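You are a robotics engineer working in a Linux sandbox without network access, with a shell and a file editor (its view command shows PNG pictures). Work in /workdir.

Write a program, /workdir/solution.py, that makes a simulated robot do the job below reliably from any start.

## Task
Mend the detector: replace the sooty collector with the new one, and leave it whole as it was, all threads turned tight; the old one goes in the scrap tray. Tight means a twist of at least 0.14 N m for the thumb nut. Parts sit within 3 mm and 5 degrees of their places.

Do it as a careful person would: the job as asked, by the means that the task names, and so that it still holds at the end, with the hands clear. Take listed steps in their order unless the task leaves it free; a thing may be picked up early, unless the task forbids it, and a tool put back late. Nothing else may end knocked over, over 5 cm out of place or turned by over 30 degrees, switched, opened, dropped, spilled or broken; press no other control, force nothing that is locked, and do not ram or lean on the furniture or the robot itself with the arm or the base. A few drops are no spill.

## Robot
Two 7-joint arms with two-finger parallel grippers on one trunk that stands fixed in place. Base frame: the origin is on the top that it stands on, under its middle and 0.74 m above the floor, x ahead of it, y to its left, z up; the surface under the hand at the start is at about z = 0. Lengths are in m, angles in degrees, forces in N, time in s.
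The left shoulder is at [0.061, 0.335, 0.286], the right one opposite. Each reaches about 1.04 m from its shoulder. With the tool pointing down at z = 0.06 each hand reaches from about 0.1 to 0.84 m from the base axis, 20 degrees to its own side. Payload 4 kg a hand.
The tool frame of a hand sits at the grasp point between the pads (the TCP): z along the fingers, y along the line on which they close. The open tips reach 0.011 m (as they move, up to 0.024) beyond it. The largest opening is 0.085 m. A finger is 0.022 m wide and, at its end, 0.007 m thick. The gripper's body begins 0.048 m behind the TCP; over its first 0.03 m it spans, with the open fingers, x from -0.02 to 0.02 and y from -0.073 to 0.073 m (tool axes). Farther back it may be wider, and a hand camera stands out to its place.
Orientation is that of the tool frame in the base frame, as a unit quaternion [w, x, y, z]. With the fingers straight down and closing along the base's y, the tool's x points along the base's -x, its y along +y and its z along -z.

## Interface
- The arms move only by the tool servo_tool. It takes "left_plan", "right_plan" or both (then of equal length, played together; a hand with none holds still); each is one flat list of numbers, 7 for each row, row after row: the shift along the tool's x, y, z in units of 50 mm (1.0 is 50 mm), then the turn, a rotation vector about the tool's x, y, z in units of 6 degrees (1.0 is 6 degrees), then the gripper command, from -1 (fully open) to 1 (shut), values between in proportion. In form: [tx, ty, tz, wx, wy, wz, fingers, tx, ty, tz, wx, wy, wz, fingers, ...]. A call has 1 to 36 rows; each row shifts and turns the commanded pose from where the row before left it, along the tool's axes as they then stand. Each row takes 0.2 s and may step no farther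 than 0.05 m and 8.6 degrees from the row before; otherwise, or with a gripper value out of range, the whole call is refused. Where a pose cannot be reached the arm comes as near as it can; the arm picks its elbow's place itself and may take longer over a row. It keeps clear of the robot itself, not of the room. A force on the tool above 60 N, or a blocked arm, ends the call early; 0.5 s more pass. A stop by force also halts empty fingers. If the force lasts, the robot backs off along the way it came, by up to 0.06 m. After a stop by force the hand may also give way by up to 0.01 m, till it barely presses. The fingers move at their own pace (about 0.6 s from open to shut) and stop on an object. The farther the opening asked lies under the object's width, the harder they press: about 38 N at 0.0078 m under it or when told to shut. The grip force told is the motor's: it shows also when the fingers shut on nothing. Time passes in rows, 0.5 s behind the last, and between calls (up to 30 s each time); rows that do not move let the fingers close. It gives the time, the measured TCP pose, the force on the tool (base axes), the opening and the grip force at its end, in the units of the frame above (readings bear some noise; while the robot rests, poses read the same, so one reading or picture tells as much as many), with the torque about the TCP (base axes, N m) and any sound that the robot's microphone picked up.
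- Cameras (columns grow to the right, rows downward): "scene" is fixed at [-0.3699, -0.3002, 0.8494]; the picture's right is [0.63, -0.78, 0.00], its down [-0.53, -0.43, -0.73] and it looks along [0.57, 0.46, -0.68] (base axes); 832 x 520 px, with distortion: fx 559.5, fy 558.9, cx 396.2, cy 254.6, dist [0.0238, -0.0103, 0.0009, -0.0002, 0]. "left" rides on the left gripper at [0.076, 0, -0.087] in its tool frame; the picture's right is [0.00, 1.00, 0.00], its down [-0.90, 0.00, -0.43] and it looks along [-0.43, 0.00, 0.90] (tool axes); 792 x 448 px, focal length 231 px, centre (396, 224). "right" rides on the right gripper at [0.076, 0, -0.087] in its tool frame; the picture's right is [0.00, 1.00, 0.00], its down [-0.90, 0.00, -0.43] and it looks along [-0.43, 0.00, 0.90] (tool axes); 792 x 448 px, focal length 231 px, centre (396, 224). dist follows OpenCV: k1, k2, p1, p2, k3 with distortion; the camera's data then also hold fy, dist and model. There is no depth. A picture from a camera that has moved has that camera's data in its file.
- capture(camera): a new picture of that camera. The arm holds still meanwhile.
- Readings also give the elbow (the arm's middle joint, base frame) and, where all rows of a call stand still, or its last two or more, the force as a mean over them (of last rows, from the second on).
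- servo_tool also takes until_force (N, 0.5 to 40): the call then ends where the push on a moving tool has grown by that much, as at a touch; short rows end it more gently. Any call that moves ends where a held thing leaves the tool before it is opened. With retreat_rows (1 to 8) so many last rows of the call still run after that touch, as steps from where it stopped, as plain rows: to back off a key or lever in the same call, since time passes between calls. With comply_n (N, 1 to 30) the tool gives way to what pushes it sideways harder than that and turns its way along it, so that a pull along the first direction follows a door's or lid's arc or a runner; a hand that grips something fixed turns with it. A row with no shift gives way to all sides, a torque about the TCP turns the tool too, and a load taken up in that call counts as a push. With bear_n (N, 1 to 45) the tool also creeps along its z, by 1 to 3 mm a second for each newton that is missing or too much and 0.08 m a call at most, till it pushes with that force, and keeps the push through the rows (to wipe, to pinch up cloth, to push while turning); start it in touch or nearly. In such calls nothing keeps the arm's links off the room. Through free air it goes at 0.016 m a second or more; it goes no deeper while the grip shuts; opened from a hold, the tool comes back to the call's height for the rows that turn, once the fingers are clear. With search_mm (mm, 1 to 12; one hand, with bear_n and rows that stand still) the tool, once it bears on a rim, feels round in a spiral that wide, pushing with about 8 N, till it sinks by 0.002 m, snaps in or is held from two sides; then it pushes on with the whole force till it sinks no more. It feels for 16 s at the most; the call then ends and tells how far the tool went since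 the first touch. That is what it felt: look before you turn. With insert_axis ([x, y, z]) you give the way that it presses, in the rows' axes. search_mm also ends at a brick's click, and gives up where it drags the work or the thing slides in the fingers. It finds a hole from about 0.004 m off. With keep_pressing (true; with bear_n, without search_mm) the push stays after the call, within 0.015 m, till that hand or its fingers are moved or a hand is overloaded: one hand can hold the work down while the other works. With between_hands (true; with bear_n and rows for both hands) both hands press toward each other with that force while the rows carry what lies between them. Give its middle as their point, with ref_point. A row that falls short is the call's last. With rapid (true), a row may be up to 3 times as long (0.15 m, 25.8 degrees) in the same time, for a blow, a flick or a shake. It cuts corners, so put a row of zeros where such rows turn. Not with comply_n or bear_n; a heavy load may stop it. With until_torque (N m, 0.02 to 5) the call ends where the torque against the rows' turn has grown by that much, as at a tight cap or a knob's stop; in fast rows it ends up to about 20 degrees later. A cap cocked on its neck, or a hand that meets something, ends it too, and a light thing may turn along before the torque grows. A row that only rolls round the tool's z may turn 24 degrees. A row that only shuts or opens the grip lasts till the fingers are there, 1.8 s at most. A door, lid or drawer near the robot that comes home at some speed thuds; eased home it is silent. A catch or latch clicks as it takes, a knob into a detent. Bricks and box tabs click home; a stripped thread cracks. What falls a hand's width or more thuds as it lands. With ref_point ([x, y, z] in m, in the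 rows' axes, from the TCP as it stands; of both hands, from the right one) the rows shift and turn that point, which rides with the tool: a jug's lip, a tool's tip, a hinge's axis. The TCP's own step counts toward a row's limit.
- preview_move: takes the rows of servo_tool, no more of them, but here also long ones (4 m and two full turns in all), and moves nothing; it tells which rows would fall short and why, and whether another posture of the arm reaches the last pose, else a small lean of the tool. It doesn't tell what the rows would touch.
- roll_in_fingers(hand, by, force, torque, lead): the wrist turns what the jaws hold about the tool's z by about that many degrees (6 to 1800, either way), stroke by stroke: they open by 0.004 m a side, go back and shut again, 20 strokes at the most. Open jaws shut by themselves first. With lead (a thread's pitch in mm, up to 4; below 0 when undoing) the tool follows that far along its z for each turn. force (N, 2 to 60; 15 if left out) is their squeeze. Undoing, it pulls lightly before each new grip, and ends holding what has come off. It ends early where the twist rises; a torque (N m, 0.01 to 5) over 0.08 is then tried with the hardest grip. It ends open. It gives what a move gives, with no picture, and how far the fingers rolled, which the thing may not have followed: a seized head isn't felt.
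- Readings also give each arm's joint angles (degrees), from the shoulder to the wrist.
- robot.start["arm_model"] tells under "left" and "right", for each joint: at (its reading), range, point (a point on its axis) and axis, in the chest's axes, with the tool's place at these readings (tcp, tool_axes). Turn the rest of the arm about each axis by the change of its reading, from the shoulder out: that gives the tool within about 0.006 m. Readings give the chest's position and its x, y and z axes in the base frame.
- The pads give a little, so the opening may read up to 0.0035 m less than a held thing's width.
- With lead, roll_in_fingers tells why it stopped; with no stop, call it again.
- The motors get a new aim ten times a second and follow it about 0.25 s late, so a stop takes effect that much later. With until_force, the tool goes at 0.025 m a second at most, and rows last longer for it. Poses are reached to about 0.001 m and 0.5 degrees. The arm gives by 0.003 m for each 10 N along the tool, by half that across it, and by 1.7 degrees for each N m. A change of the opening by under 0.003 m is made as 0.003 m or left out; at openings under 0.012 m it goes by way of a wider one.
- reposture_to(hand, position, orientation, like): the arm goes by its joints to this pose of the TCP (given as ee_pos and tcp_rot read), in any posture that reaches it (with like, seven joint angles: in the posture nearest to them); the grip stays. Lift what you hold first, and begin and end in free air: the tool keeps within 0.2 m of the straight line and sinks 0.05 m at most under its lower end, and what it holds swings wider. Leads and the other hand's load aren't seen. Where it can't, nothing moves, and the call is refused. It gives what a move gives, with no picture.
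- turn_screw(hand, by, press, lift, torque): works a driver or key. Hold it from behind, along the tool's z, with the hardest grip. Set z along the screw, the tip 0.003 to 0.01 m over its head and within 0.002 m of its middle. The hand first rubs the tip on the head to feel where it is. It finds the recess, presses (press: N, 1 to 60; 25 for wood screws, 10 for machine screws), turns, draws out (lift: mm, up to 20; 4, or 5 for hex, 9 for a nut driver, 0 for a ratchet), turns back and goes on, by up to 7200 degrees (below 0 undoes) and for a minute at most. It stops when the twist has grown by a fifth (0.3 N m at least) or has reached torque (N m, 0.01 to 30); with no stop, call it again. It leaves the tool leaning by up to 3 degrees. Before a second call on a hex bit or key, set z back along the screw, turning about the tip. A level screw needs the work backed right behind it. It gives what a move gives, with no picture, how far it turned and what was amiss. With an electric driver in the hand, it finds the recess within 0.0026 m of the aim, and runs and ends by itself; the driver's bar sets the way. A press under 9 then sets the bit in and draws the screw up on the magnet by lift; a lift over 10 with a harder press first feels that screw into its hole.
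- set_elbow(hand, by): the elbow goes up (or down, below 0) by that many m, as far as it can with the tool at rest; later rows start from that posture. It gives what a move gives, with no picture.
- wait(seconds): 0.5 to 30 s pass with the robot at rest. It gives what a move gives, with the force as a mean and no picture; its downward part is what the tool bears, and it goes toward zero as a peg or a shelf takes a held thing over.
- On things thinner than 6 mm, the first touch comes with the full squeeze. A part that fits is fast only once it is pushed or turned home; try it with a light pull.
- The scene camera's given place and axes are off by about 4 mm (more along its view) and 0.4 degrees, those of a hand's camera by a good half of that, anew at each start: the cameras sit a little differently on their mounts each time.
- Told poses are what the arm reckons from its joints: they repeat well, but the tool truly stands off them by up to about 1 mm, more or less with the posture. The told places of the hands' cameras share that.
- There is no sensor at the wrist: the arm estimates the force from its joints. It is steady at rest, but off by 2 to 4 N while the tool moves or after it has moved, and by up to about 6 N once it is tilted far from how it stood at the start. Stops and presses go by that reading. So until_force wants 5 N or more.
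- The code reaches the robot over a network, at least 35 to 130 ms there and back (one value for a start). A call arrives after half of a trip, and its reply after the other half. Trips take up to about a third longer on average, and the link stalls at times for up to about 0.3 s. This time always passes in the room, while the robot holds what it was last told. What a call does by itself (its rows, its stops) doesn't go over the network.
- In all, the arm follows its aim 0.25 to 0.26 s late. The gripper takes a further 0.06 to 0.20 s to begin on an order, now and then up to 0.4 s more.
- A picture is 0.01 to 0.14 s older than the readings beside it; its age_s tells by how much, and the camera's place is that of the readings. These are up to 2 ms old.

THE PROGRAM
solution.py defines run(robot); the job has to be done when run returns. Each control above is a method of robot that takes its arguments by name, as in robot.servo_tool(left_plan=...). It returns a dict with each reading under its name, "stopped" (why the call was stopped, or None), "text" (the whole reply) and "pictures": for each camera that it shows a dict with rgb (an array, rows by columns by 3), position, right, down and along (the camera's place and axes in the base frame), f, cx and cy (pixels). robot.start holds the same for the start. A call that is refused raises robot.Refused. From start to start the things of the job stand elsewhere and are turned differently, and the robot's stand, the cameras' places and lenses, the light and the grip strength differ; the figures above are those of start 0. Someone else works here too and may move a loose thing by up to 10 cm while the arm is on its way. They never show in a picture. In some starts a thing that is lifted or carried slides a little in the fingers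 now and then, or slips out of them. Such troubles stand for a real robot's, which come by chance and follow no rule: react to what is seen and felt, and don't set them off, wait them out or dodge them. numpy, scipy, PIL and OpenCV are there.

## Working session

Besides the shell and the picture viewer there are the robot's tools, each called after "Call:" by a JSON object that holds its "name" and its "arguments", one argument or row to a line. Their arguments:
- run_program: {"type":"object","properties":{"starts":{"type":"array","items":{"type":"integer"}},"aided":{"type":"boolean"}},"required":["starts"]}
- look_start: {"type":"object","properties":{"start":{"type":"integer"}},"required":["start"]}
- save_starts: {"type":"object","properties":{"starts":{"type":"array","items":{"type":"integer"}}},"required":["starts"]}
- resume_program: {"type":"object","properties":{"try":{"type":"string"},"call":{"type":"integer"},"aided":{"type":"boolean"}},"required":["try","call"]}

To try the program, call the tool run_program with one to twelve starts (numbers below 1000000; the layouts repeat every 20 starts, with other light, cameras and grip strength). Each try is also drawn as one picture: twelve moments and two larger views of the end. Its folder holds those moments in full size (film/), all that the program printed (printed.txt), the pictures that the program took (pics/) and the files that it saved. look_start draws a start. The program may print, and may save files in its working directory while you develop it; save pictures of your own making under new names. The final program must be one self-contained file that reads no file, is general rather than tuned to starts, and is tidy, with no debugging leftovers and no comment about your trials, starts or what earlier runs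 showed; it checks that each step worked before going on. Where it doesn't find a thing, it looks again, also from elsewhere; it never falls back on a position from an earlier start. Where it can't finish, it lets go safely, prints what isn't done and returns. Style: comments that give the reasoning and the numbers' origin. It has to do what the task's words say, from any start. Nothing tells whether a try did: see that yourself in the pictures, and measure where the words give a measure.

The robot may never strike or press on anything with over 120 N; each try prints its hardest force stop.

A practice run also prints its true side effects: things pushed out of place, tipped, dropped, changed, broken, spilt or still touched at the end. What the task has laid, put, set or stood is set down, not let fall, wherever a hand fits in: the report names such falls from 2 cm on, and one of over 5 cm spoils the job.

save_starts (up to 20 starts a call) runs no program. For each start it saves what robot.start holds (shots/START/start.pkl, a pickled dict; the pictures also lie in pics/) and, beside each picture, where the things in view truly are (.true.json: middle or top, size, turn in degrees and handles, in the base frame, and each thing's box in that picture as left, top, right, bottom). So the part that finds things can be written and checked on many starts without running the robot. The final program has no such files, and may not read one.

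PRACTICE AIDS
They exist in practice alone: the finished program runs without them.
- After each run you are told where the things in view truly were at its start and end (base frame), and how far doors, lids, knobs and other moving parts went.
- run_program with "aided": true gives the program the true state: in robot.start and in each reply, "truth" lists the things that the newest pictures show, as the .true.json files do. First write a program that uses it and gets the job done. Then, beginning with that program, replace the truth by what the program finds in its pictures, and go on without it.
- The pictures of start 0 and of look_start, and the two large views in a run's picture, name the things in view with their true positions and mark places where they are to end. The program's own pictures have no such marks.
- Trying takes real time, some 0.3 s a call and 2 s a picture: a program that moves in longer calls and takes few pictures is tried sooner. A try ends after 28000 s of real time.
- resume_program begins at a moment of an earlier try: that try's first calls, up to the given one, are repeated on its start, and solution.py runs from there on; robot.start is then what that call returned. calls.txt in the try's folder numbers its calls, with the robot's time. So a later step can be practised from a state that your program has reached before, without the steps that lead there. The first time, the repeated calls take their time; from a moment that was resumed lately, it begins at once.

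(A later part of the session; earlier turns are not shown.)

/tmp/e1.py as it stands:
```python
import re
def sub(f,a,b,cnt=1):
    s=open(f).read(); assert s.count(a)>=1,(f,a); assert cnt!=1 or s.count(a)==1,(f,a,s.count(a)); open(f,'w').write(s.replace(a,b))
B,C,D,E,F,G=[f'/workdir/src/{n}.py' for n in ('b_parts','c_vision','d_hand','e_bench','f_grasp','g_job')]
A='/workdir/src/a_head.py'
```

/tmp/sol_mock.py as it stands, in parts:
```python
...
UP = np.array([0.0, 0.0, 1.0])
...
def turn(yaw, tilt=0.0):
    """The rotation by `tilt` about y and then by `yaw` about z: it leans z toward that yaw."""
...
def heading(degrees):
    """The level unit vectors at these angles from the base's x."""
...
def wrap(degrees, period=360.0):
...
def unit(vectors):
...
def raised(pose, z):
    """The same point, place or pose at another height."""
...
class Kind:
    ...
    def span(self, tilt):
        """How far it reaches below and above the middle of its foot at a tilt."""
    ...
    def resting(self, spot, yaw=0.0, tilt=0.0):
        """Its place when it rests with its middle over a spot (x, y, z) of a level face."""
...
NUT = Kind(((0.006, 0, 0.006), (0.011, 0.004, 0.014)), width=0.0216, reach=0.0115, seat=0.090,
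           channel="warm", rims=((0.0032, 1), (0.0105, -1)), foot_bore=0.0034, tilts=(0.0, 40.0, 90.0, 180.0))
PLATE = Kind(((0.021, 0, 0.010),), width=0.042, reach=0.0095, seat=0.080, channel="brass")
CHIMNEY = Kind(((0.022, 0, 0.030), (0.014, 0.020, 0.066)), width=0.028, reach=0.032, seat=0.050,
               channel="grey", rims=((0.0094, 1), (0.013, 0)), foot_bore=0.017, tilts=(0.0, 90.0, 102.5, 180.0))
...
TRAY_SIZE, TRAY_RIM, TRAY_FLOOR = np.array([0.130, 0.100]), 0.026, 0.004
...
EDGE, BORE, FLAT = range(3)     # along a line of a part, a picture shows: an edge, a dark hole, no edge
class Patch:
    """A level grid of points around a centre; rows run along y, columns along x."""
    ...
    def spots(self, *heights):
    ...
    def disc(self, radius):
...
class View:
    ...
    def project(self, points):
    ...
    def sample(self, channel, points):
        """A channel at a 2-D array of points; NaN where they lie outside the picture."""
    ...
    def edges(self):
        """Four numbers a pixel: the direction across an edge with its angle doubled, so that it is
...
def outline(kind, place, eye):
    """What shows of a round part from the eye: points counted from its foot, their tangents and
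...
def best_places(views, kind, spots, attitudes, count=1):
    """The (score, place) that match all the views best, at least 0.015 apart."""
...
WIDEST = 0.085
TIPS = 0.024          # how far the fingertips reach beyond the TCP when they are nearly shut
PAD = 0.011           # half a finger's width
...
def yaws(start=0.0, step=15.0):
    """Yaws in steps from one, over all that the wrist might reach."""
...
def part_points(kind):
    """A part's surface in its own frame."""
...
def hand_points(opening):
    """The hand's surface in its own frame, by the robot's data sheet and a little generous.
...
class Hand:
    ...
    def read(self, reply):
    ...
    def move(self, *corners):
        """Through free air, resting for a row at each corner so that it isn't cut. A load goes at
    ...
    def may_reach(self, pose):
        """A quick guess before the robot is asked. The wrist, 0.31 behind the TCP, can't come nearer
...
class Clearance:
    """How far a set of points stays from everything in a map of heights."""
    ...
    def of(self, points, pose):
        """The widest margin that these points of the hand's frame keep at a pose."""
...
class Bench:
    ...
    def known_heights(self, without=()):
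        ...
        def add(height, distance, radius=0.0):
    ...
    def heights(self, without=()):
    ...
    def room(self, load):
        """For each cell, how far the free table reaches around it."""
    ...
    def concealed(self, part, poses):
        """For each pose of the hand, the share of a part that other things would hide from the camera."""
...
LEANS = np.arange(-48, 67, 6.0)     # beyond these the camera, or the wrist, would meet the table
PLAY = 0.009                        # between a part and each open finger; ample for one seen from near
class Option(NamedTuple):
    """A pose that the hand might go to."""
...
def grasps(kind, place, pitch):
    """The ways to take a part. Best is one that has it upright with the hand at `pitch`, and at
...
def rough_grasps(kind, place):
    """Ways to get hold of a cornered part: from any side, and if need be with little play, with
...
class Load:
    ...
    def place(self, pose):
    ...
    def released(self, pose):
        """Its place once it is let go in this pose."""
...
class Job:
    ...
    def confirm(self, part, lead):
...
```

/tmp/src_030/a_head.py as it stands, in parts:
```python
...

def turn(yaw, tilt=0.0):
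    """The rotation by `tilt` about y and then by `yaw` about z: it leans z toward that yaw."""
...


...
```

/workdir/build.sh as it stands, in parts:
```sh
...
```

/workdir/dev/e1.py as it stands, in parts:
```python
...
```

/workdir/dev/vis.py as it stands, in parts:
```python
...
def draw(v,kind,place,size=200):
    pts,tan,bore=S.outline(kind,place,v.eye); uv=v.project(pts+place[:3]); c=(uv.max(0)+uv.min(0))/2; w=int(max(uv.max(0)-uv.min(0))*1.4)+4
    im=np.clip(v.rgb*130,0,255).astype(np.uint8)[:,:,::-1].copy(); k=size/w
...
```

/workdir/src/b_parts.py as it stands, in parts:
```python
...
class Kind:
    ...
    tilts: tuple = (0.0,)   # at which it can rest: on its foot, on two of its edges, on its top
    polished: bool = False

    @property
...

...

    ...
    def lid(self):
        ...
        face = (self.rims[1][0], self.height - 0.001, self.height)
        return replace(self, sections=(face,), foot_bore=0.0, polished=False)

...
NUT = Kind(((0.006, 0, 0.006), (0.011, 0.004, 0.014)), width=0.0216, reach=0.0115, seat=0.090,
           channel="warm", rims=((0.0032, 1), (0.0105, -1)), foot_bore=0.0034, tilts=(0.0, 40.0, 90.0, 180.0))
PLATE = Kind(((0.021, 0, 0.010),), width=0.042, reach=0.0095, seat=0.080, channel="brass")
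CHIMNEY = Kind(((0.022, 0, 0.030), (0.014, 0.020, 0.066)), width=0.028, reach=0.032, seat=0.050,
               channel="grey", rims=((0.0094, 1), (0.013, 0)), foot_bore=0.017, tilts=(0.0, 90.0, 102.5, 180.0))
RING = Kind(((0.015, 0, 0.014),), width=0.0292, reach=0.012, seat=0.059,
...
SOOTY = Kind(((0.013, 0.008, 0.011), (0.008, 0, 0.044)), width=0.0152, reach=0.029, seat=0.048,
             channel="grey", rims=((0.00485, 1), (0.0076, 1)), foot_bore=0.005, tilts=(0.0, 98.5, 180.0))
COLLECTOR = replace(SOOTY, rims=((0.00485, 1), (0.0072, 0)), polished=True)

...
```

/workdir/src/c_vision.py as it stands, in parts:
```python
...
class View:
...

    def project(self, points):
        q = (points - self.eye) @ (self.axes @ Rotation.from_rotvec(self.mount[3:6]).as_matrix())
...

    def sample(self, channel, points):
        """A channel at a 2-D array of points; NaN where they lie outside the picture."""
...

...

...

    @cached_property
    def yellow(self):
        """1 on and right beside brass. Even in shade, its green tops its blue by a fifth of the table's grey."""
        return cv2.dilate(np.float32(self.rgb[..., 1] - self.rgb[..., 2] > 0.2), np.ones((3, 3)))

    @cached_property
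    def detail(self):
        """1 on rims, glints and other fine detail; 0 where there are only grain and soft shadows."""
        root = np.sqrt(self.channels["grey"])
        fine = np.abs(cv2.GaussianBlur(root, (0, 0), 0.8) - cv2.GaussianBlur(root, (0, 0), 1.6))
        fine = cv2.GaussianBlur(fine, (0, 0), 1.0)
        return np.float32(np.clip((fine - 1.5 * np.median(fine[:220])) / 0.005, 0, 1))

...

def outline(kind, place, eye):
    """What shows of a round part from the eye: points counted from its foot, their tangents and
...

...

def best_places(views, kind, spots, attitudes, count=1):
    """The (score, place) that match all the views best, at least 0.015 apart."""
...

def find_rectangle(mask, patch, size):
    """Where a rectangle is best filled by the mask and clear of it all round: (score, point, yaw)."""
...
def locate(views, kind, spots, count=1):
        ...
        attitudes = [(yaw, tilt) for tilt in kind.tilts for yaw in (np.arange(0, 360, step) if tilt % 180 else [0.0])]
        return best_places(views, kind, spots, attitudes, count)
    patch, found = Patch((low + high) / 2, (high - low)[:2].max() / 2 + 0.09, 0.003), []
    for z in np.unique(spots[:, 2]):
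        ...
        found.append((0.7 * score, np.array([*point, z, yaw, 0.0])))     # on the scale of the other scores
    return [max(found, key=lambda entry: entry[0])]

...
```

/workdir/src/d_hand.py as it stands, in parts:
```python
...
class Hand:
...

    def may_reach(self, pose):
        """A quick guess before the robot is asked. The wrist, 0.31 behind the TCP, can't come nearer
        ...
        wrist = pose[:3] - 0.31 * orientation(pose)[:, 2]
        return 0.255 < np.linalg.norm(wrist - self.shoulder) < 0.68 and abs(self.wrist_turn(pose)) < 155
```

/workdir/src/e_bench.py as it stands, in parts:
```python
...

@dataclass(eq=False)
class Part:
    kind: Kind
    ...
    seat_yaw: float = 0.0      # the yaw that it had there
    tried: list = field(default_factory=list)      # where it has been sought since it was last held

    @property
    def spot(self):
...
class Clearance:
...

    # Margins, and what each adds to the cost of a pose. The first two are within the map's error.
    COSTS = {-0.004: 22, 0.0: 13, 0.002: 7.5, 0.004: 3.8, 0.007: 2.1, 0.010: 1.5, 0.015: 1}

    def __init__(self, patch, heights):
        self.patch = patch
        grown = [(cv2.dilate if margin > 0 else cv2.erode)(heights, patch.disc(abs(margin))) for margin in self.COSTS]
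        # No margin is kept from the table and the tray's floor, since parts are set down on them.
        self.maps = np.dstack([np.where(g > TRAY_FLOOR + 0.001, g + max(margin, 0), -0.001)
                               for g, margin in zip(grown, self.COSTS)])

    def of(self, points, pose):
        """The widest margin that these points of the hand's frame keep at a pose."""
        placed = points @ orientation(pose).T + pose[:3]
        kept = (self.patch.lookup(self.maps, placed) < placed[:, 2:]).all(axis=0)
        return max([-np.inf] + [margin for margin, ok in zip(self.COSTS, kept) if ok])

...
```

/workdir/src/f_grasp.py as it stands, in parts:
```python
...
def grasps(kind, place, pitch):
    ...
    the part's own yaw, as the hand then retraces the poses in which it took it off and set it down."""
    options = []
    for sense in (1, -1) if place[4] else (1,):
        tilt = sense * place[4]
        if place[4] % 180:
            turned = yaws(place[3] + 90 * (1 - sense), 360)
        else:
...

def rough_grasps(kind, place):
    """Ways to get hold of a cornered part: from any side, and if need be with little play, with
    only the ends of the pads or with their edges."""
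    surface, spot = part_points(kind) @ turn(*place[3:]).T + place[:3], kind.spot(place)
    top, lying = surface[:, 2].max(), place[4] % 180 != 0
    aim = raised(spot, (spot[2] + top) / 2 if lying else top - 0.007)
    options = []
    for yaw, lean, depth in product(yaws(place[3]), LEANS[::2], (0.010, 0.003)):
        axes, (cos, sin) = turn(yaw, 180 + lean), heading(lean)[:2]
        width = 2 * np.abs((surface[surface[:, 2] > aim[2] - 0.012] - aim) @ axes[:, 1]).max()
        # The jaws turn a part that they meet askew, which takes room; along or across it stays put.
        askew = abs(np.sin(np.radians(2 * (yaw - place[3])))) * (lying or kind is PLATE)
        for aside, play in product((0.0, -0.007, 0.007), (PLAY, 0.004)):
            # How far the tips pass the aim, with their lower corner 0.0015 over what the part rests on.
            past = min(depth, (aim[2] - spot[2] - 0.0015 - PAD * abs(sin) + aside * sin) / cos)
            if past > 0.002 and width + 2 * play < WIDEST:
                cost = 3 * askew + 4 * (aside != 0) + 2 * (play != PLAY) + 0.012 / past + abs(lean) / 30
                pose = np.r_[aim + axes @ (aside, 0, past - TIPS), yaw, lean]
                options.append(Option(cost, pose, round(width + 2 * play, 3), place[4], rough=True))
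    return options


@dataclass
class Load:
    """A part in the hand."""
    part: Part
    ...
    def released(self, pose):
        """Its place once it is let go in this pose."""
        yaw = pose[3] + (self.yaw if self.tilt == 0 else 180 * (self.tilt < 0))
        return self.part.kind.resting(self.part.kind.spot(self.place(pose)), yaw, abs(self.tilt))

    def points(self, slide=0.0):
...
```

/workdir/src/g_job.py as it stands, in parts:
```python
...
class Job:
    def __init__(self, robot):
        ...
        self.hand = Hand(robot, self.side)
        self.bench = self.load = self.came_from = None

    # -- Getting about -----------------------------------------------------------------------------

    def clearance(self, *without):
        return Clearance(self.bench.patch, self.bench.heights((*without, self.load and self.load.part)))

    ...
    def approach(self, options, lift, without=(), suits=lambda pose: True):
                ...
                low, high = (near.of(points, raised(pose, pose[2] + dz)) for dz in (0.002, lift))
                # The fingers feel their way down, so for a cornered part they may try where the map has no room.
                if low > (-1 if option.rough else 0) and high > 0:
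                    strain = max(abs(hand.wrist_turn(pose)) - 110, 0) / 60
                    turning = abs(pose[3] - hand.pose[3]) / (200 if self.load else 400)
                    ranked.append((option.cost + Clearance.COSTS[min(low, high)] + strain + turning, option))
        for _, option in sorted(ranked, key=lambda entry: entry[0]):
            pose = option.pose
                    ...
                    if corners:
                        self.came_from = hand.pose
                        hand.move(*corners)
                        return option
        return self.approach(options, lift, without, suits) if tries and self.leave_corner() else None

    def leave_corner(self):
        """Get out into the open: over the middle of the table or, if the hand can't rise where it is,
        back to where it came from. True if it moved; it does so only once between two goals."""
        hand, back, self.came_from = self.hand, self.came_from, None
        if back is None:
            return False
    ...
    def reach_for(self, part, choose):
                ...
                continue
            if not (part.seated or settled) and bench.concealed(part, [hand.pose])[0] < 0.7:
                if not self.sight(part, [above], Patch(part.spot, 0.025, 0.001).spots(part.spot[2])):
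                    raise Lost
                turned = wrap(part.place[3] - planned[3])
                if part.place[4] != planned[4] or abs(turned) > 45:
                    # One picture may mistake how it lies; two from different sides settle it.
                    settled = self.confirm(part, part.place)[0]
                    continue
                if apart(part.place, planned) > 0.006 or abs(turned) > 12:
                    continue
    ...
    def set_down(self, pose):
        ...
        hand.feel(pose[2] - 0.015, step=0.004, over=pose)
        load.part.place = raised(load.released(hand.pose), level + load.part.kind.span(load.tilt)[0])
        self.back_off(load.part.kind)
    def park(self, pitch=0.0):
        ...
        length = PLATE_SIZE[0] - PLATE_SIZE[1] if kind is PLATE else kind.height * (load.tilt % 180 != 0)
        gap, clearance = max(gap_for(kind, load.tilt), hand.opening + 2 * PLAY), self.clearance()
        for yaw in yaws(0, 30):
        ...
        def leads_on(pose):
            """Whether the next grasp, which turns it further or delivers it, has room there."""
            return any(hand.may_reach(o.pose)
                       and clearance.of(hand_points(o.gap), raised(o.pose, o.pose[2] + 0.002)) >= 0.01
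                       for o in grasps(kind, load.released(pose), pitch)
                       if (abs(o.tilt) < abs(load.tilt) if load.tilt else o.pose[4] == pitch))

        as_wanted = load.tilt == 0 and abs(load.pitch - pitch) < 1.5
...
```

View /tmp/a.png

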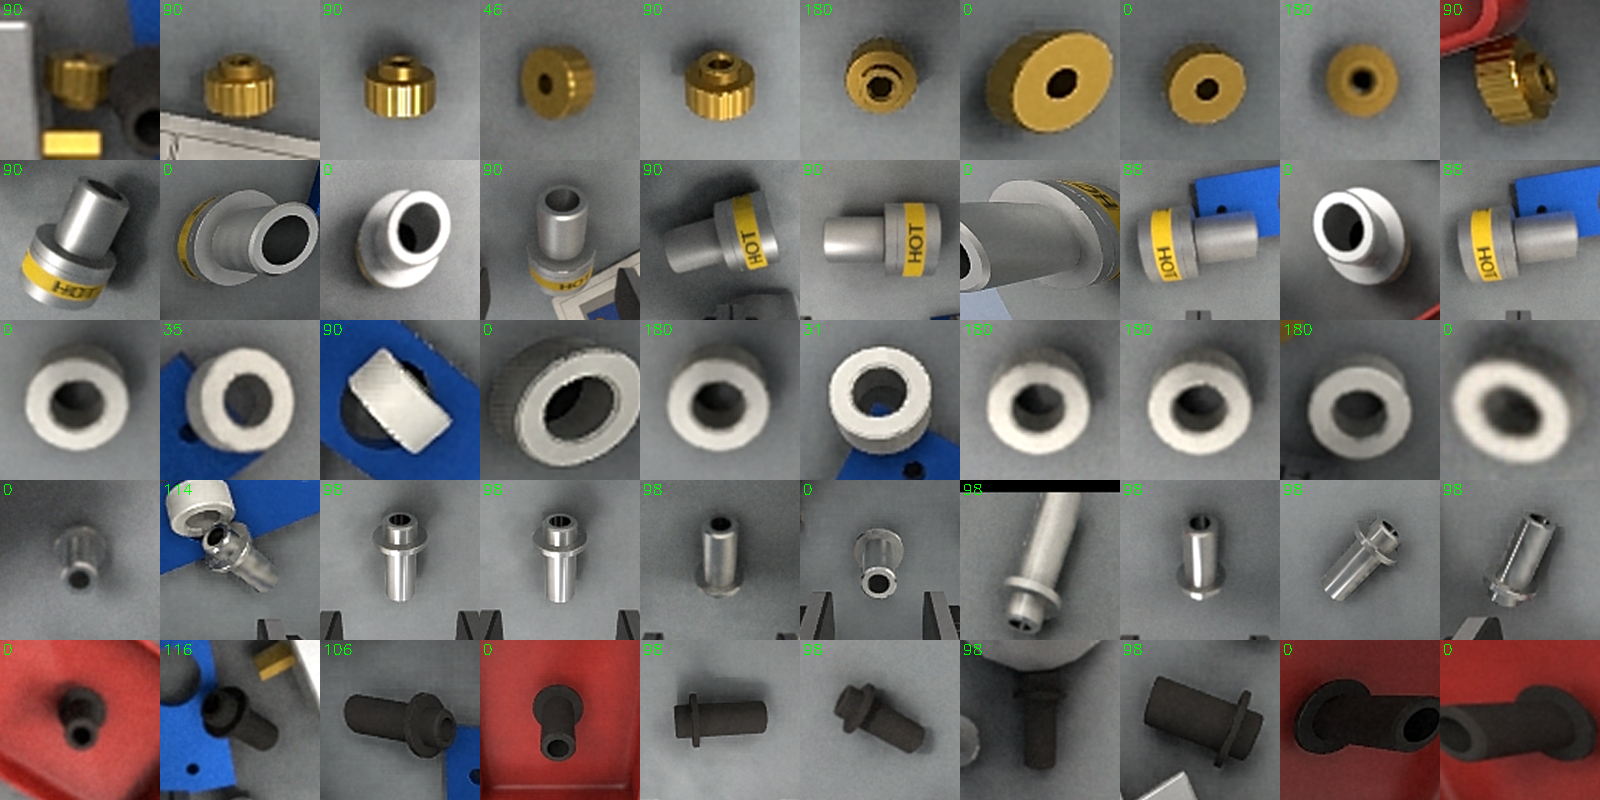

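```bash
cd /workdir; cat > /tmp/e4.py <<'E'
exec(open('/tmp/e1.py').read())
s=open(C).read()
a=s.index("def outline(kind"); b=s.index("def best_places(")
s=s[:a]+'''def outline(kind, eye, grown=0.0):
    """The lines of a round part, grown by so much, for an eye given in the part's own frame: points,
    their tangents and their roles. A circle's tangents run anticlockwise as seen from the eye."""
    lines = []

    def circle(radius, h, role):
        out = heading(np.linspace(0, 360, 8 + int(radius / 0.0007), endpoint=False))
        lines.append((radius * out + h * UP, np.cross(UP, out) * np.sign(eye[2] - h), np.full(len(out), role)))

    (bore, _), (rim, _) = kind.rims
    circle(bore, kind.height, BORE)
    circle(kind.foot_bore, 0.0, BORE)
    if rim - bore > 0.006:
        circle(bore + 0.003, kind.height, FLAT)      # where a nut on its head would show its collar
    for radius, low, high in np.add(kind.sections, (grown, -grown, grown)):
        circle(radius, low, EDGE)
        circle(radius, high, EDGE)
        if np.linalg.norm(unit(eye)[:2]) > 0.35:     # its sides, unless it is seen end on
            along = np.outer(np.arange(low + 0.002, high, 0.003), UP)
            for side in np.outer((-radius, radius), unit(np.cross(UP, eye))):
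                lines.append((side + along, np.tile(UP, (len(along), 1)), np.full(len(along), EDGE)))
    return [np.concatenate(column) for column in zip(*lines)]


def pierces(kind, points, eye, grown, start=-1.0):
    """Whether the lines from these points to the eye, from `start` on, pass through the grown part."""
    ways, hit = unit(eye - points) + 1e-9, False
    nearest = -(points * ways)[:, :2].sum(axis=1) / (ways * ways)[:, :2].sum(axis=1)
    for radius, *ends in np.add(kind.sections, (grown, -grown, grown)):
        enter, leave = np.sort((ends - points[:, 2:]) / ways[:, 2:]).T.clip(start)
        closest = points + nearest.clip(enter, leave)[:, None] * ways
        hit |= (enter < leave) & (np.hypot(*closest.T[:2]) < radius)
    return hit


def match(view, kind, spots, yaw, tilt):
    """For each of these spots, which lie close together: how well a part resting there would match,
    from 0 (as by chance) to about 1 (sharp edges along its lines, a dark bore, the right colour)."""
    middle, axes = spots.mean(axis=0), turn(yaw, tilt)
    foot = kind.resting(middle, yaw, tilt)[:3]
    eye, pixel = (view.eye - foot) @ axes, view.pixel(foot)

    def seen(image, points):
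        uv = view.project(points @ axes.T + foot, spots - middle)
        return cv2.remap(image, uv[..., 0], uv[..., 1], cv2.INTER_LINEAR)

    lines = outline(kind, eye)
    points, tangents, roles = (column[~pierces(kind, lines[0], eye, -0.0002, 0.001)] for column in lines)
    here, ahead = (view.project((points + step * tangents) @ axes.T + foot) for step in (0, 0.001))
    across = unit(ahead - here)[:, ::-1] * [-1, 1]
    doubled = np.c_[across[:, 0] ** 2 - across[:, 1] ** 2, 2 * across.prod(axis=1)]
    wanted = np.c_[doubled * (1.0 * (roles == EDGE) - (roles == FLAT))[:, None], across * (roles == BORE)[:, None]]
    scores = seen(view.edges, points).reshape(len(spots), -1) @ np.float32(wanted.ravel()) / np.sum(roles != FLAT)
    if kind.skin:
        mask, halo = getattr(view, kind.skin), pixel * (7 if kind.skin == "detail" else 2)
        inner, outer = (outline(kind, eye, grown)[0][::2] for grown in (-min(0.75 * halo, 0.003), halo))
        inside = seen(mask, inner).mean(axis=1)
        outside = seen(mask, outer[~pierces(kind, outer, eye, 0.7 * halo)]).mean(axis=1)
        if DEBUG: return np.array([scores, inside, outside])
        scores = (scores + W * ((inside * (1 - outside)) ** 2 - 0.15)) * np.minimum(2 * inside, 1)
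    return scores

DEBUG = False
W = 0.4

'''+s[b:]
a=s.index("    def project(self"); b=s.index("    def sample(self")
s=s[:a]+'''    def project(self, points, shifts=None):
        """The pixels of points; with `shifts`, a row of pixels for each of these."""
        axes = self.axes @ Rotation.from_rotvec(self.mount[3:6]).as_matrix()
        q = (points - self.eye) @ axes
        if shifts is None:
            return q[..., :2] / np.maximum(q[..., 2:], 1e-3) * self.focal + self.centre
        x, y, z = np.float32(q.T[:, None]) + np.float32(shifts @ axes).T[..., None]
        scale = self.focal / np.maximum(z, 1e-3)
        return np.dstack([x * scale + float(self.centre[0]), y * scale + float(self.centre[1])])

'''+s[b:]
a=s.index("    @cached_property\n    def yellow"); b=s.index("    @cached_property\n    def detail")
s=s[:a]+'''    @cached_property
    def yellow(self):
        """1 on brass, in light or shade."""
        _, g, b = np.moveaxis(self.rgb, 2, 0)
        return np.clip((g - b) / (g + b + 0.2) / 0.12 - 0.6, 0, 1)

    @cached_property
    def black(self):
        """1 on soot, which is darker than the table in shade."""
        return np.clip((0.7 - self.rgb.max(axis=2)) / 0.2, 0, 1)

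'''+s[b:]
open(C,'w').write(s)
sub(B,"    polished: bool = False\n",'    skin: str = ""     # the mask of a picture in which all of it stands out\n')
sub(B,"foot_bore=0.0, polished=False)",'foot_bore=0.0, skin="")')
sub(B,"tilts=(0.0, 40.0, 90.0, 180.0))",'tilts=(0.0, 40.0, 90.0, 180.0), skin="yellow")')
sub(B,"tilts=(0.0, 98.5, 180.0))",'tilts=(0.0, 98.5, 180.0), skin="black")')
sub(B,"polished=True",'skin="detail"')
sub(B,"tilts=(0.0, 90.0, 102.5, 180.0))",'tilts=(0.0, 90.0, 102.5, 180.0), skin="detail")')
E
python /tmp/e4.py; sed -i 's/    pts,tan,bore=S.outline(kind,place,v.eye); uv=v.project(pts+place\[:3\])/    ax=S.turn(*place[3:]); e=(v.eye-place[:3])@ax; pts,tan,bore=S.outline(kind,e); m=~S.pierces(kind,pts,e,-0.0002,0.001); pts,bore=pts[m]@ax.T,bore[m]; uv=v.project(pts+place[:3])/' dev/vis.py
cat > dev/evalA.py <<'E'
import sys; sys.path.insert(0,'/workdir/dev')
from vis import *
import time
E=pickle.load(open('/tmp/episodes.pkl','rb')); name=[k for k in KIND if k.startswith(sys.argv[1])][0]; kind=KIND[name]
K=[k for k in E if k[1]==name]; K=[k for k in K if k[3]>20]+[k for k in K if k[3]<=20][::5]
out=[]
for k in K:
    c=np.array(k[2]); L=sorted([s for s in E[k] if 0.13<s['d']<0.3],key=lambda s:s['d'])[:3]
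    lev=0.004 if name[0]=='s' and k[3]<20 and c[2]>0.024 else 0.0
    for s in L:
        v=view(s); sp=S.Patch(c,0.012,0.001).spots(lev); S.DEBUG=True
        R={t:np.array([S.match(v,kind,sp,y,t) for y in (np.arange(0,360,10.) if t%180 else [0.])]) for t in kind.tilts}
        out.append((k,s['n'],s['d'],sp,R))
pickle.dump(out,open(f'/tmp/A_{sys.argv[1]}.pkl','wb')); print(name,len(out))
E
time (python dev/evalA.py thumb & (python dev/evalA.py detec;python dev/evalA.py sooty; python dev/evalA.py new) ; wait)
cat > /tmp/ev.py <<'E'
import pickle,numpy as np,sys
for nm in sys.argv[1:]:
    A=pickle.load(open(f'/tmp/A_{nm}.pkl','rb'))
    for W in (0,0.4,0.8,1.5):
        ok=[];sc=[];mg=[]
        for k,n,d,sp,R in A:
            t0=min(R,key=lambda t:abs(t-k[3]))
            if abs(t0-k[3])>8: continue
            b={t:((r[:,0]+W*((r[:,1]*(1-r[:,2]))**2-0.15))*np.minimum(2*r[:,1],1)) for t,r in R.items()}
            tb=max(b,key=lambda t:b[t].max()); p=sp[b[tb].max(0).argmax()]
            ok.append(tb==t0 and np.linalg.norm(p[:2]-k[2][:2])<0.004); sc.append(b[t0].max())
            if not ok[-1] and W==0.8: print('    ',k[0],n,k[3],round(d,2),{t:round(float(x.max()),2) for t,x in b.items()},round(np.linalg.norm(p[:2]-k[2][:2]),4))
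        print(nm,W,len(ok),'right',sum(ok),'score pct',np.percentile(sc,[0,10,50,90]).round(2))
E
python /tmp/ev.py thumb detec sooty new
```

```text
detector chimney 31
sooty collector 29
thumb nut 93
new collector 88
thumb 0 93 right 72 score pct [0.24 0.31 0.5  0.63]
thumb 0.4 93 right 83 score pct [0.34 0.5  0.81 0.96]
     024_start19 616 180 0.17 {0.0: 1.07, 40.0: 0.97, 90.0: 0.83, 180.0: 1.05} 0.0014
     029_start0 105 90 0.2 {0.0: 0.94, 40.0: 1.04, 90.0: 1.03, 180.0: 0.96} 0.001
     030_start0 311 90 0.18 {0.0: 0.63, 40.0: 0.71, 90.0: 0.68, 180.0: 0.66} 0.0022
     030_start12 200 180 0.26 {0.0: 1.25, 40.0: 1.08, 90.0: 0.77, 180.0: 1.22} 0.0014
     030_start12 226 180 0.26 {0.0: 1.28, 40.0: 1.13, 90.0: 0.78, 180.0: 1.21} 0.0
     031_start0 111 180 0.16 {0.0: 1.06, 40.0: 0.95, 90.0: 0.72, 180.0: 0.98} 0.0014
     031_start0 131 90 0.17 {0.0: 0.97, 40.0: 1.11, 90.0: 1.09, 180.0: 0.97} 0.0045
     031_start0 135 90 0.17 {0.0: 1.0, 40.0: 1.16, 90.0: 1.11, 180.0: 0.94} 0.0036
     031_start0 1227 180 0.16 {0.0: 0.91, 40.0: 1.02, 90.0: 0.77, 180.0: 1.0} 0.001
     031_start0 833 40 0.14 {0.0: 0.65, 40.0: 0.65, 90.0: 0.57, 180.0: 0.54} 0.0
     031_start12 606 90 0.15 {0.0: 0.49, 40.0: 0.69, 90.0: 0.67, 180.0: 0.58} 0.001
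     031_start12 654 90 0.15 {0.0: 0.58, 40.0: 0.7, 90.0: 0.65, 180.0: 0.63} 0.0036
     024_start19 293 0 0.17 {0.0: 0.76, 40.0: 0.58, 90.0: 0.64, 180.0: 0.83} 0.0058
     031_start0 436 0 0.2 {0.0: 0.44, 40.0: 0.42, 90.0: 0.46, 180.0: 0.4} 0.0054
thumb 0.8 93 right 79 score pct [0.44 0.77 1.12 1.29]
thumb 1.5 93 right 81 score pct [0.67 1.31 1.67 1.86]
detec 0 31 right 28 score pct [0.24 0.28 0.43 0.59]
detec 0.4 31 right 28 score pct [0.27 0.33 0.5  0.74]
     031_start8 561 90 0.18 {0.0: 0.21, 90.0: 0.41, 102.5: 0.35, 180.0: 0.39} 0.0061
     031_start8 650 90 0.14 {0.0: 0.24, 90.0: 0.3, 102.5: 0.33, 180.0: 0.14} 0.0064
     031_start8 633 90 0.15 {0.0: 0.22, 90.0: 0.28, 102.5: 0.27, 180.0: 0.22} 0.0142
     031_start8 711 90 0.15 {0.0: 0.15, 90.0: 0.34, 102.5: 0.37, 180.0: 0.1} 0.0032
     031_start15 749 0 0.18 {0.0: 0.5, 90.0: 0.27, 102.5: 0.27, 180.0: 0.34} 0.006
detec 0.8 31 right 26 score pct [0.28 0.41 0.57 0.83]
detec 1.5 31 right 23 score pct [0.43 0.49 0.68 0.99]
sooty 0 26 right 26 score pct [0.28 0.28 0.48 0.66]
sooty 0.4 26 right 25 score pct [0.22 0.35 0.54 0.97]
     031_start12 1161 98 0.2 {0.0: 0.21, 98.5: 0.17, 180.0: 0.24} 0.0136
sooty 0.8 26 right 25 score pct [0.17 0.36 0.65 1.27]
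sooty 1.5 26 right 24 score pct [0.1  0.27 0.86 1.83]
new 0 82 right 70 score pct [0.17 0.22 0.34 0.5 ]
new 0.4 82 right 78 score pct [0.38 0.44 0.55 0.71]
     028_start0 143 98 0.21 {0.0: 0.77, 98.5: 0.75, 180.0: 0.51} 0.0142
     031_start15 1252 98 0.15 {0.0: 0.08, 98.5: 0.56, 180.0: 0.11} 0.0064
     031_start0 1471 0 0.17 {0.0: 0.56, 98.5: 0.25, 180.0: 0.26} 0.005
new 0.8 82 right 79 score pct [0.49 0.61 0.78 0.93]
new 1.5 82 right 73 score pct [0.62 0.84 1.26 1.46]
real	0m51.168s
user	1m25.485s
sys	0m1.501s
```

```bash
cd /workdir; cat > /tmp/ev2.py <<'E'
import pickle,numpy as np,sys
for nm in sys.argv[1:]:
    A=pickle.load(open(f'/tmp/A_{nm}.pkl','rb')); o=[]
    for k,n,d,sp,R in A:
        t0=min(R,key=lambda t:abs(t-k[3])); r=R[t0]; m=np.linalg.norm(sp[:,:2]-k[2][:2],axis=1)<0.003
        r=r[:,:,m]; i,j=np.unravel_index((r[:,0]+0.4*(r[:,1]*(1-r[:,2]))**2).argmax(),r[:,0].shape)
        o.append(f"{k[3]}:{r[i,0,j]:.2f}/{r[i,1,j]:.2f}/{r[i,2,j]:.2f}")
    print(nm,' '.join(o))
E
python /tmp/ev2.py sooty detec; python - <<'E'
import sys; sys.path.insert(0,'/workdir/dev')
from vis import *
E=pickle.load(open('/tmp/episodes.pkl','rb'))
for k in E:
    if k[1][0]=='s':
        s=min(E[k],key=lambda s:abs(s['d']-0.17)); v=view(s); c=np.array(k[2]); u=v.project(c).astype(int)
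        r=int(0.004/v.pixel(c)); R=int(0.035/v.pixel(c)); m=v.rgb.max(2); box=m[max(u[1]-R,0):u[1]+R,max(u[0]-R,0):u[0]+R]
        print(k[3],np.median(v.rgb[u[1]-r:u[1]+r+1,u[0]-r:u[0]+r+1],axis=(0,1)).round(2),np.percentile(box,[30,50,80]).round(2),end=' | ')
E
```

```text
sooty 98:0.37/1.00/0.78 98:0.47/1.00/0.56 98:0.48/0.99/0.58 98:0.45/0.95/0.31 98:0.52/0.94/0.16 98:0.38/0.89/0.24 98:0.48/1.00/0.83 98:0.49/1.00/0.94 98:0.28/1.00/0.88 98:0.47/0.98/0.15 98:0.40/0.94/0.19 98:0.38/0.96/0.13 106:0.27/0.98/0.38 106:0.28/0.90/0.41 106:0.28/0.97/0.28 116:0.20/0.93/0.77 116:0.21/0.99/0.54 116:0.21/0.91/0.46 0:0.62/0.87/0.02 0:0.67/1.00/0.02 0:0.67/1.00/0.06 0:0.68/0.99/0.00 0:0.52/1.00/0.00 0:0.66/0.98/0.00 0:0.61/0.98/0.09 0:0.56/0.99/0.11 0:0.41/1.00/0.76 0:0.50/1.00/0.70 0:0.51/1.00/0.56
detec 88:0.49/0.67/0.04 88:0.44/0.71/0.09 88:0.40/0.59/0.19 90:0.35/0.74/0.02 90:0.48/0.56/0.06 90:0.43/0.65/0.13 90:0.38/0.67/0.13 90:0.24/0.60/0.09 90:0.26/0.63/0.07 90:0.31/0.62/0.04 90:0.27/0.42/0.06 90:0.28/0.52/0.24 90:0.29/0.49/0.03 0:0.55/0.95/0.04 0:0.59/0.93/0.02 0:0.57/0.95/0.00 0:0.41/0.57/0.00 0:0.50/0.53/0.00 0:0.50/0.58/0.01 0:0.43/0.52/0.00 0:0.39/0.48/0.00 0:0.45/0.59/0.01 0:0.49/0.72/0.18 0:0.36/0.76/0.23 0:0.53/0.49/0.05 0:0.65/0.89/0.31 0:0.62/0.88/0.42 0:0.61/0.85/0.26 0:0.29/0.79/0.48 0:0.43/0.91/0.52 0:0.42/0.88/0.33
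0 [0.4  0.37 0.34] [1.27 1.43 1.5 ] | 0 [0.31 0.28 0.27] [0.98 1.12 1.24] | 0 [0.14 0.11 0.1 ] [0.16 0.22 0.89] | 0 [0.31 0.28 0.26] [0.33 0.86 1.09] | 0 [0.54 0.51 0.47] [1.37 1.48 1.55] | 0 [0.31 0.27 0.26] [0.58 0.84 1.13] | 0 [0.14 0.1  0.09] [0.16 0.24 0.89] | 0 [0.21 0.18 0.16] [0.34 0.72 1.03] | 0 [0.38 0.33 0.31] [0.43 0.89 1.35] | 0 [0.31 0.27 0.25] [0.9  1.02 1.12] | 0 [0.34 0.3  0.29] [0.39 0.87 1.07] | 0 [0.28 0.24 0.22] [0.35 0.8  0.94] | 98 [0.3  0.28 0.26] [0.45 0.65 0.9 ] | 98 [0.42 0.4  0.38] [0.82 0.96 1.07] | 0 [0.24 0.22 0.2 ] [0.57 0.68 0.86] | 0 [0.24 0.23 0.22] [0.6  0.68 0.78] | 0 [0.31 0.28 0.25] [0.5  0.63 1.01] | 0 [0.32 0.3  0.27] [0.88 1.04 1.26] | 98 [0.26 0.25 0.23] [0.45 0.62 0.85] | 98 [0.31 0.3  0.28] [0.82 1.01 1.12] | 0 [0.35 0.33 0.32] [0.79 0.94 1.04] | 0 [0.44 0.41 0.38] [0.91 0.96 1.03] | 0 [0.31 0.29 0.27] [0.46 0.6  0.87] | 0 [0.31 0.3  0.28] [0.74 0.83 0.96] | 106 [0.41 0.39 0.37] [0.49 0.82 1.05] | 0 [0.3  0.28 0.27] [0.46 0.58 0.8 ] | 0 [0.26 0.24 0.23] [0.69 0.88 0.96] | 116 [0.12 0.12 0.11] [0.36 0.66 1.03] | 
```

```bash
cd /workdir; cat > /tmp/e5.py <<'E'
exec(open('/tmp/e1.py').read())
sub(C,'''        """1 on soot, which is darker than the table in shade."""
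        return np.clip((0.7 - self.rgb.max(axis=2)) / 0.2, 0, 1)
''','''        """Higher by 1 on soot than on the table beside it, in light or shade."""
        return -np.log2(self.rgb.max(axis=2) + 0.05)
''')
sub(C,'''    if rim - bore > 0.006:
        circle(bore + 0.003, kind.height, FLAT)      # where a nut on its head would show its collar
''','''    if kind is NUT:
        circle(bore + 0.003, kind.height, FLAT)      # where it would show its collar if it stood on its head
        knurl = (kind.radius + grown) * heading(np.arange(0, 360, KN)) + (kind.height - 0.005) * UP
        lines.append((knurl, np.tile(UP, (len(knurl), 1)), np.full(len(knurl), EDGE)))
''')
sub(C,'''    if kind.skin:
''','''    if kind is CHIMNEY:
        # Its polished sides have faint edges, but it bears a yellow band.
        out = heading(np.arange(0, 360, 20.0))
        facing = kind.radius * out[out @ unit(eye) > 0.4]
        if len(facing):
            scores += 0.35 * seen(view.yellow, np.vstack([facing + 0.012 * UP, facing + 0.019 * UP])).mean(axis=1) - 0.1
    if kind.skin:
''')
sub(C,"((inside * (1 - outside)) ** 2 - 0.15)","(np.clip(inside - outside, 0, 1) ** 2 - 0.15)")
sub(C,"DEBUG = False\n","DEBUG = False\nKN = 10.0\n")
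sub(C,"    return scores\n\nDEBUG","    if DEBUG: return np.array([scores, scores*0+0.5, scores*0+0.5-0.15**0.5])\n    return scores\n\nDEBUG")
sub(B,'tilts=(0.0, 90.0, 102.5, 180.0), skin="detail")',"tilts=(0.0, 90.0, 102.5, 180.0))")
E
python /tmp/e5.py; sed -i 's/(r\[:,1\]\*(1-r\[:,2\]))\*\*2/np.clip(r[:,1]-r[:,2],0,1)**2/' /tmp/ev.py /tmp/ev2.py; (python dev/evalA.py thumb & (python dev/evalA.py detec;python dev/evalA.py sooty; python dev/evalA.py new; python dev/evalA.py insul) ; wait); sed -i 's/W==0.8/W==0.4/' /tmp/ev.py; python /tmp/ev.py thumb detec sooty new insul
```

```text
detector chimney 31
sooty collector 29
thumb nut 93
new collector 88
insulator ring 41
thumb 0 93 right 82 score pct [0.24 0.33 0.45 0.53]
     024_start19 616 180 0.17 {0.0: 0.74, 40.0: 0.64, 90.0: 0.59, 180.0: 0.73} 0.0014
     030_start12 226 180 0.26 {0.0: 0.84, 40.0: 0.72, 90.0: 0.52, 180.0: 0.8} 0.0
     031_start0 111 180 0.16 {0.0: 0.72, 40.0: 0.65, 90.0: 0.5, 180.0: 0.67} 0.0014
thumb 0.4 93 right 90 score pct [0.31 0.57 0.76 0.86]
thumb 0.8 93 right 88 score pct [0.39 0.84 1.08 1.2 ]
thumb 1.5 93 right 89 score pct [0.58 1.38 1.64 1.77]
detec 0 31 right 29 score pct [0.36 0.43 0.57 0.66]
     031_start8 650 90 0.14 {0.0: 0.19, 90.0: 0.44, 102.5: 0.32, 180.0: 0.13} 0.0071
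     031_start15 749 0 0.18 {0.0: 0.43, 90.0: 0.13, 102.5: 0.13, 180.0: 0.33} 0.006
detec 0.4 31 right 29 score pct [0.36 0.43 0.57 0.66]
detec 0.8 31 right 29 score pct [0.36 0.43 0.57 0.66]
detec 1.5 31 right 29 score pct [0.36 0.43 0.57 0.66]
sooty 0 26 right 26 score pct [0.28 0.28 0.48 0.66]
sooty 0.4 26 right 26 score pct [0.42 0.49 0.79 1.  ]
sooty 0.8 26 right 25 score pct [0.47 0.72 1.12 1.34]
sooty 1.5 26 right 25 score pct [0.56 1.08 1.71 1.94]
new 0 82 right 70 score pct [0.17 0.22 0.34 0.5 ]
     028_start0 143 98 0.21 {0.0: 0.5, 98.5: 0.49, 180.0: 0.31} 0.013
     030_start0 180 98 0.19 {0.0: 0.23, 98.5: 0.43, 180.0: 0.18} 0.0041
     031_start12 1266 180 0.18 {0.0: 0.4, 98.5: 0.17, 180.0: 0.39} 0.0
     031_start0 1471 0 0.17 {0.0: 0.53, 98.5: 0.2, 180.0: 0.28} 0.005
new 0.4 82 right 78 score pct [0.38 0.44 0.54 0.71]
new 0.8 82 right 79 score pct [0.48 0.6  0.78 0.93]
new 1.5 82 right 71 score pct [0.61 0.82 1.25 1.46]
insul 0 17 right 14 score pct [0.33 0.35 0.63 0.71]
     031_start8 611 0 0.16 {0.0: 0.33, 90.0: 0.21} 0.0092
     031_start8 607 0 0.16 {0.0: 0.39, 90.0: 0.22} 0.0058
     031_start8 603 0 0.27 {0.0: 0.59, 90.0: 0.22} 0.0042
insul 0.4 17 right 14 score pct [0.33 0.35 0.63 0.71]
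insul 0.8 17 right 14 score pct [0.33 0.35 0.63 0.71]
insul 1.5 17 right 14 score pct [0.33 0.35 0.63 0.71]
```

```bash
cd /workdir; cat > /tmp/e6.py <<'E'
exec(open('/tmp/e1.py').read())
sub(C,"        if DEBUG: return np.array([scores, inside, outside])\n","")
sub(C,"    if DEBUG: return np.array([scores, scores*0+0.5, scores*0+0.5-0.15**0.5])\n","")
sub(C,"\nDEBUG = False\nKN = 10.0\nW = 0.4\n","\n")
sub(C,"0, 360, KN","0, 360, 10.0")
sub(C,"scores + W * (","scores + 0.4 * (")
sub(C,'''    if kind.skin:
''','''    if kind.skin:
        # Its skin has to fill the silhouette and end there; clutter gets about 0.15 for that.
''')
sub(C,'''def find_rectangle(''','''def refine(views, kind, place):
    """Follow a rough match uphill to the best (score, place) nearby. A tilt at which the part would
    have to lean on something must match better by 0.06, as much as chance gains from that freedom."""

    def best_near(place, attitudes):
        spot = kind.spot(place)
        return best_places(views, kind, Patch(spot, 0.003, 0.001).spots(spot[2]), attitudes)[0]

    yaw, tilt = place[3:]
    resting = leaning = best_near(place, [(yaw + d, tilt) for d in (range(-9, 10, 3) if tilt % 180 else [0])])
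    for step in (12, 12, 6):
        axes = turn(*leaning[1][3:])
        x, y, z = np.transpose([axes @ turn(way, step)[:, 2] for way in range(0, 360, 60)])
        tilted = best_near(leaning[1], np.degrees([np.arctan2(y, x), np.arccos(z.clip(-1, 1))]).T)
        leaning = max(leaning, tilted, key=first)
    odd = min(abs(leaning[1][4] - tilt) for tilt in kind.tilts) > 4
    return max(resting, (leaning[0] - 0.06 if odd else -1, leaning[1]), key=first)


def find_rectangle(''')
sub(C,'''        return best_places(views, kind, spots, attitudes, count)
''','''        return [refine(views, kind, place) for _, place in best_places(views, kind, spots, attitudes, count)]
''')
sub(C,"key=lambda entry: entry[0])]","key=first)]")
sub(G,"key=lambda entry: entry[0])","key=first)")
sub(A,'''def turn(yaw''','''def first(entry):
    return entry[0]


def turn(yaw''')
# ---- clearance
sub(E,'''    # Margins, and what each adds to the cost of a pose. The first two are within the map's error.
    COSTS = {-0.004: 22, 0.0: 13, 0.002: 7.5, 0.004: 3.8, 0.007: 2.1, 0.010: 1.5, 0.015: 1}

    def __init__(self, patch, heights):
        self.patch = patch
        grown = [(cv2.dilate if margin > 0 else cv2.erode)(heights, patch.disc(abs(margin))) for margin in self.COSTS]
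        # No margin is kept from the table and the tray's floor, since parts are set down on them.
        self.maps = np.dstack([np.where(g > TRAY_FLOOR + 0.001, g + max(margin, 0), -0.001)
                               for g, margin in zip(grown, self.COSTS)])
''','''    # Margins, and what each adds to the cost of a pose.
    COSTS = {0.0: 14, 0.002: 7.5, 0.004: 3.8, 0.007: 2.1, 0.010: 1.5, 0.015: 1}

    def __init__(self, bench, without):
        self.patch, heights = bench.patch, bench.heights(without)
        grown = [cv2.dilate(heights, self.patch.disc(margin)) for margin in self.COSTS]
        # With no margin at all, a wall gets the benefit of the doubt as well.
        grown[0] = np.maximum(bench.known_heights(without), cv2.erode(bench.unknown, self.patch.disc(0.008)))
        # No margin is kept from the table and the tray's floor, since parts are set down on them.
        self.maps = np.dstack([np.where(g > TRAY_FLOOR + 0.001, g + margin, -0.001)
                               for g, margin in zip(grown, self.COSTS)])
''')
sub(E,'''        """The widest margin that these points of the hand's frame keep at a pose."""''','''        """The widest margin that these points of the hand's frame keep at a pose; -1 if they collide."""''')
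sub(E,"max([-np.inf] + [margin","max([-1.0] + [margin")
sub(G,"Clearance(self.bench.patch, self.bench.heights((*without, self.load and self.load.part)))","Clearance(self.bench, (*without, self.load and self.load.part))")
sub(G,'''                # The fingers feel their way down, so for a cornered part they may try where the map has no room.
                if low > (-1 if option.rough else 0) and high > 0:
''','''                # The fingers feel their way down, so for a cornered part they may try without a margin.
                if high > 0 and (low > 0 or low == 0 and option.rough):
''')
sub(G,'''                        self.came_from = hand.pose
                        hand.move(*corners)
                        return option
''','''                        self.came_from = hand.pose
                        try:
                            hand.move(*corners)
                            return option
                        except Failure:
                            # The elbow isn't on the map. Other ways are tried, but not at any price.
                            self.bumps += 1
                            if self.bumps > 3:
                                raise
''')
sub(G,"        self.bench = self.load = self.came_from = None\n","        self.bench = self.load = self.came_from = None\n        self.bumps = 0\n")
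sub(E,"    tried: list = field(default_factory=list)      # where it has been sought since it was last held\n",
"    tried: list = field(default_factory=list)      # where it has been sought since it was last held\n    awkward: list = field(default_factory=list)    # spots from which it could only be moved elsewhere\n")
# ---- grasps
sub(F,'''    options = []
    for sense in (1, -1) if place[4] else (1,):
''','''    options = []
    if place[4] not in kind.tilts:
        return options
    for sense in (1, -1) if place[4] else (1,):
''')
s=open(F).read()
a=s.index("def rough_grasps"); b=s.index("@dataclass\nclass Load")
s=s[:a]+'''def rough_grasps(kind, place):
    """Ways to get hold of a part that is cornered or leans on something: from any side, and if need
    be by one end, with little play, or with only the tips of the pads or their edges."""
    surface, spot = part_points(kind) @ turn(*place[3:]).T + place[:3], kind.spot(place)
    top, lying = surface[:, 2].max(), place[4] % 180 != 0 or kind is PLATE
    middle = raised(spot, (spot[2] + top) / 2 if lying else top - 0.007)
    slides = (0, -0.025, 0.025, -0.05, 0.05) if kind is PLATE else (0, -0.012, 0.012) if top > 0.024 and lying else [0]
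    options = []
    for yaw, slide in product(yaws(place[3]), slides):
        aim = middle + slide * heading(place[3])
        width = 2 * np.abs((surface[surface[:, 2] > aim[2] - 0.012] - aim) @ heading(yaw + 90)).max()
        # The jaws turn a part that they meet askew, which takes room; along or across it stays put.
        askew = abs(np.sin(np.radians(2 * (yaw - place[3])))) * lying
        for lean, depth, aside, play in product(LEANS[::2], (0.010, 0.003), (0.0, -0.007, 0.007), (PLAY, 0.004)):
            cos, sin, _ = heading(lean)
            # How far the tips pass the aim, with their lower corner 0.0015 over what the part rests on.
            past = min(depth, (aim[2] - spot[2] - 0.0015 - PAD * abs(sin) + aside * sin) / cos)
            if past > 0.002 and width + 2 * play < WIDEST:
                cost = 3 * askew + 60 * abs(slide) + 4 * (aside != 0) + 2 * (play != PLAY) + 0.012 / past + abs(lean) / 30
                pose = np.r_[aim + turn(yaw, 180 + lean) @ (aside, 0, past - TIPS), yaw, lean]
                options.append(Option(cost, pose, round(width + 2 * play, 3), place[4], rough=True))
    return options


'''+s[b:]
open(F,'w').write(s)
sub(F,'''        yaw = pose[3] + (self.yaw if self.tilt == 0 else 180 * (self.tilt < 0))
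        return self.part.kind.resting(self.part.kind.spot(self.place(pose)), yaw, abs(self.tilt))
''','''        kind, yaw = self.part.kind, pose[3] + (self.yaw if self.tilt == 0 else 180 * (self.tilt < 0))
        settled = min(kind.tilts, key=lambda tilt: abs(tilt - abs(self.tilt)))
        return kind.resting(kind.spot(self.place(pose)), yaw, settled)
''')
sub(G,"load.part.kind.span(load.tilt)[0])","load.part.kind.span(released[4])[0])")
sub(G,"        load.part.place = raised(load.released(hand.pose), level","        released = load.released(hand.pose)\n        load.part.place = raised(released, level")
sub(G,'''            return any(hand.may_reach(o.pose)
                       and clearance.of(hand_points(o.gap), raised(o.pose, o.pose[2] + 0.002)) >= 0.01
                       for o in grasps(kind, load.released(pose), pitch)
                       if (abs(o.tilt) < abs(load.tilt) if load.tilt else o.pose[4] == pitch))
''','''            place = load.released(pose)
            return any(hand.may_reach(o.pose, spare=0.03)
                       and clearance.of(hand_points(o.gap), raised(o.pose, o.pose[2] + 0.002)) >= 0.01
                       for o in grasps(kind, place, pitch)
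                       if (abs(o.tilt) < place[4] if place[4] else o.pose[4] == pitch))
''')
sub(D,"    def may_reach(self, pose):","    def may_reach(self, pose, spare=0.0):")
sub(D,"return 0.255 < np.linalg.norm(wrist - self.shoulder) < 0.68 and","return 0.255 + spare < np.linalg.norm(wrist - self.shoulder) < 0.68 - spare and")
sub(G,'''        gap, clearance = max(gap_for''','''        if abs(load.tilt) == load.part.place[4]:
            load.part.awkward.append(load.part.spot)
        for spot in load.part.awkward:
            spots = spots[np.linalg.norm(spots - spot[:2], axis=1) > 0.05]
        gap, clearance = max(gap_for''')
sub(G,'''            if not (part.seated or settled) and bench.concealed(part, [hand.pose])[0] < 0.7:
                if not self.sight(part, [above], Patch(part.spot, 0.025, 0.001).spots(part.spot[2])):
                    raise Lost
                turned = wrap(part.place[3] - planned[3])
                if part.place[4] != planned[4] or abs(turned) > 45:
                    # One picture may mistake how it lies; two from different sides settle it.
                    settled = self.confirm(part, part.place)[0]
                    continue
''','''            if not (part.seated or settled):
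                seen = self.sight(part, [above], Patch(part.spot, 0.025, 0.001).spots(part.spot[2]))
                turned = wrap(part.place[3] - planned[3])
                if not seen or part.place[4] != planned[4] or abs(turned) > 45:
                    # One picture may miss it or mistake how it lies; two from different sides settle it.
                    settled = self.confirm(part, part.place)[0]
                    if not settled:
                        raise Lost
                    continue
''')
E
python /tmp/e6.py; ./build.sh; grep -n "first\b" src/*.py | grep -v '"' | cut -c1-140
```

```text
1723 solution.py
src/a_head.py:31:def first(entry):
src/c_vision.py:224:        leaning = max(leaning, tilted, key=first)
src/c_vision.py:226:    return max(resting, (leaning[0] - 0.06 if odd else -1, leaning[1]), key=first)
src/c_vision.py:266:    return [max(found, key=first)]
src/c_vision.py:372:    # Each picture alone first, as the raw mount may be off by more than an edge search reaches.
src/d_hand.py:114:        for first in range(0, len(rows), 36):
src/d_hand.py:115:            plan = [value for row in rows[first:first + 36] for value in row]
src/g_job.py:11:WEAK, STRONG = 0.22, 0.35     # scores of a single picture: clutter often has the first, seldom the second
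src/g_job.py:76:        for _, option in sorted(ranked, key=first):
src/g_job.py:176:                (first, second, _), agree = calibrate(views, bench.centre, bench.yaw)
src/g_job.py:178:                    bench.centre = (first + second) / 2
src/g_job.py:179:                    bench.yaw = float(np.degrees(np.arctan2(*(second - first)[::-1])))
src/g_job.py:516:            # A chamfer that guides the part feels like a touch at first, but gives way to twice that.
src/g_job.py:533:            first = part.seat_yaw - self.load.yaw
src/g_job.py:534:            turned = [(3 * (abs(wrap(yaw - first)) > 1), yaw) for yaw in yaws(first, 180 if part.kind is PLATE else 15)]
src/g_job.py:559:            for first in sorted(range(len(poses) - count), key=lambda i: abs(i + count / 2 - 13)):
src/g_job.py:560:                start, end = poses[first], poses[first + count]
src/g_job.py:562:                if all(free[first:first + count + 1]) and hand.can_follow(way):
```

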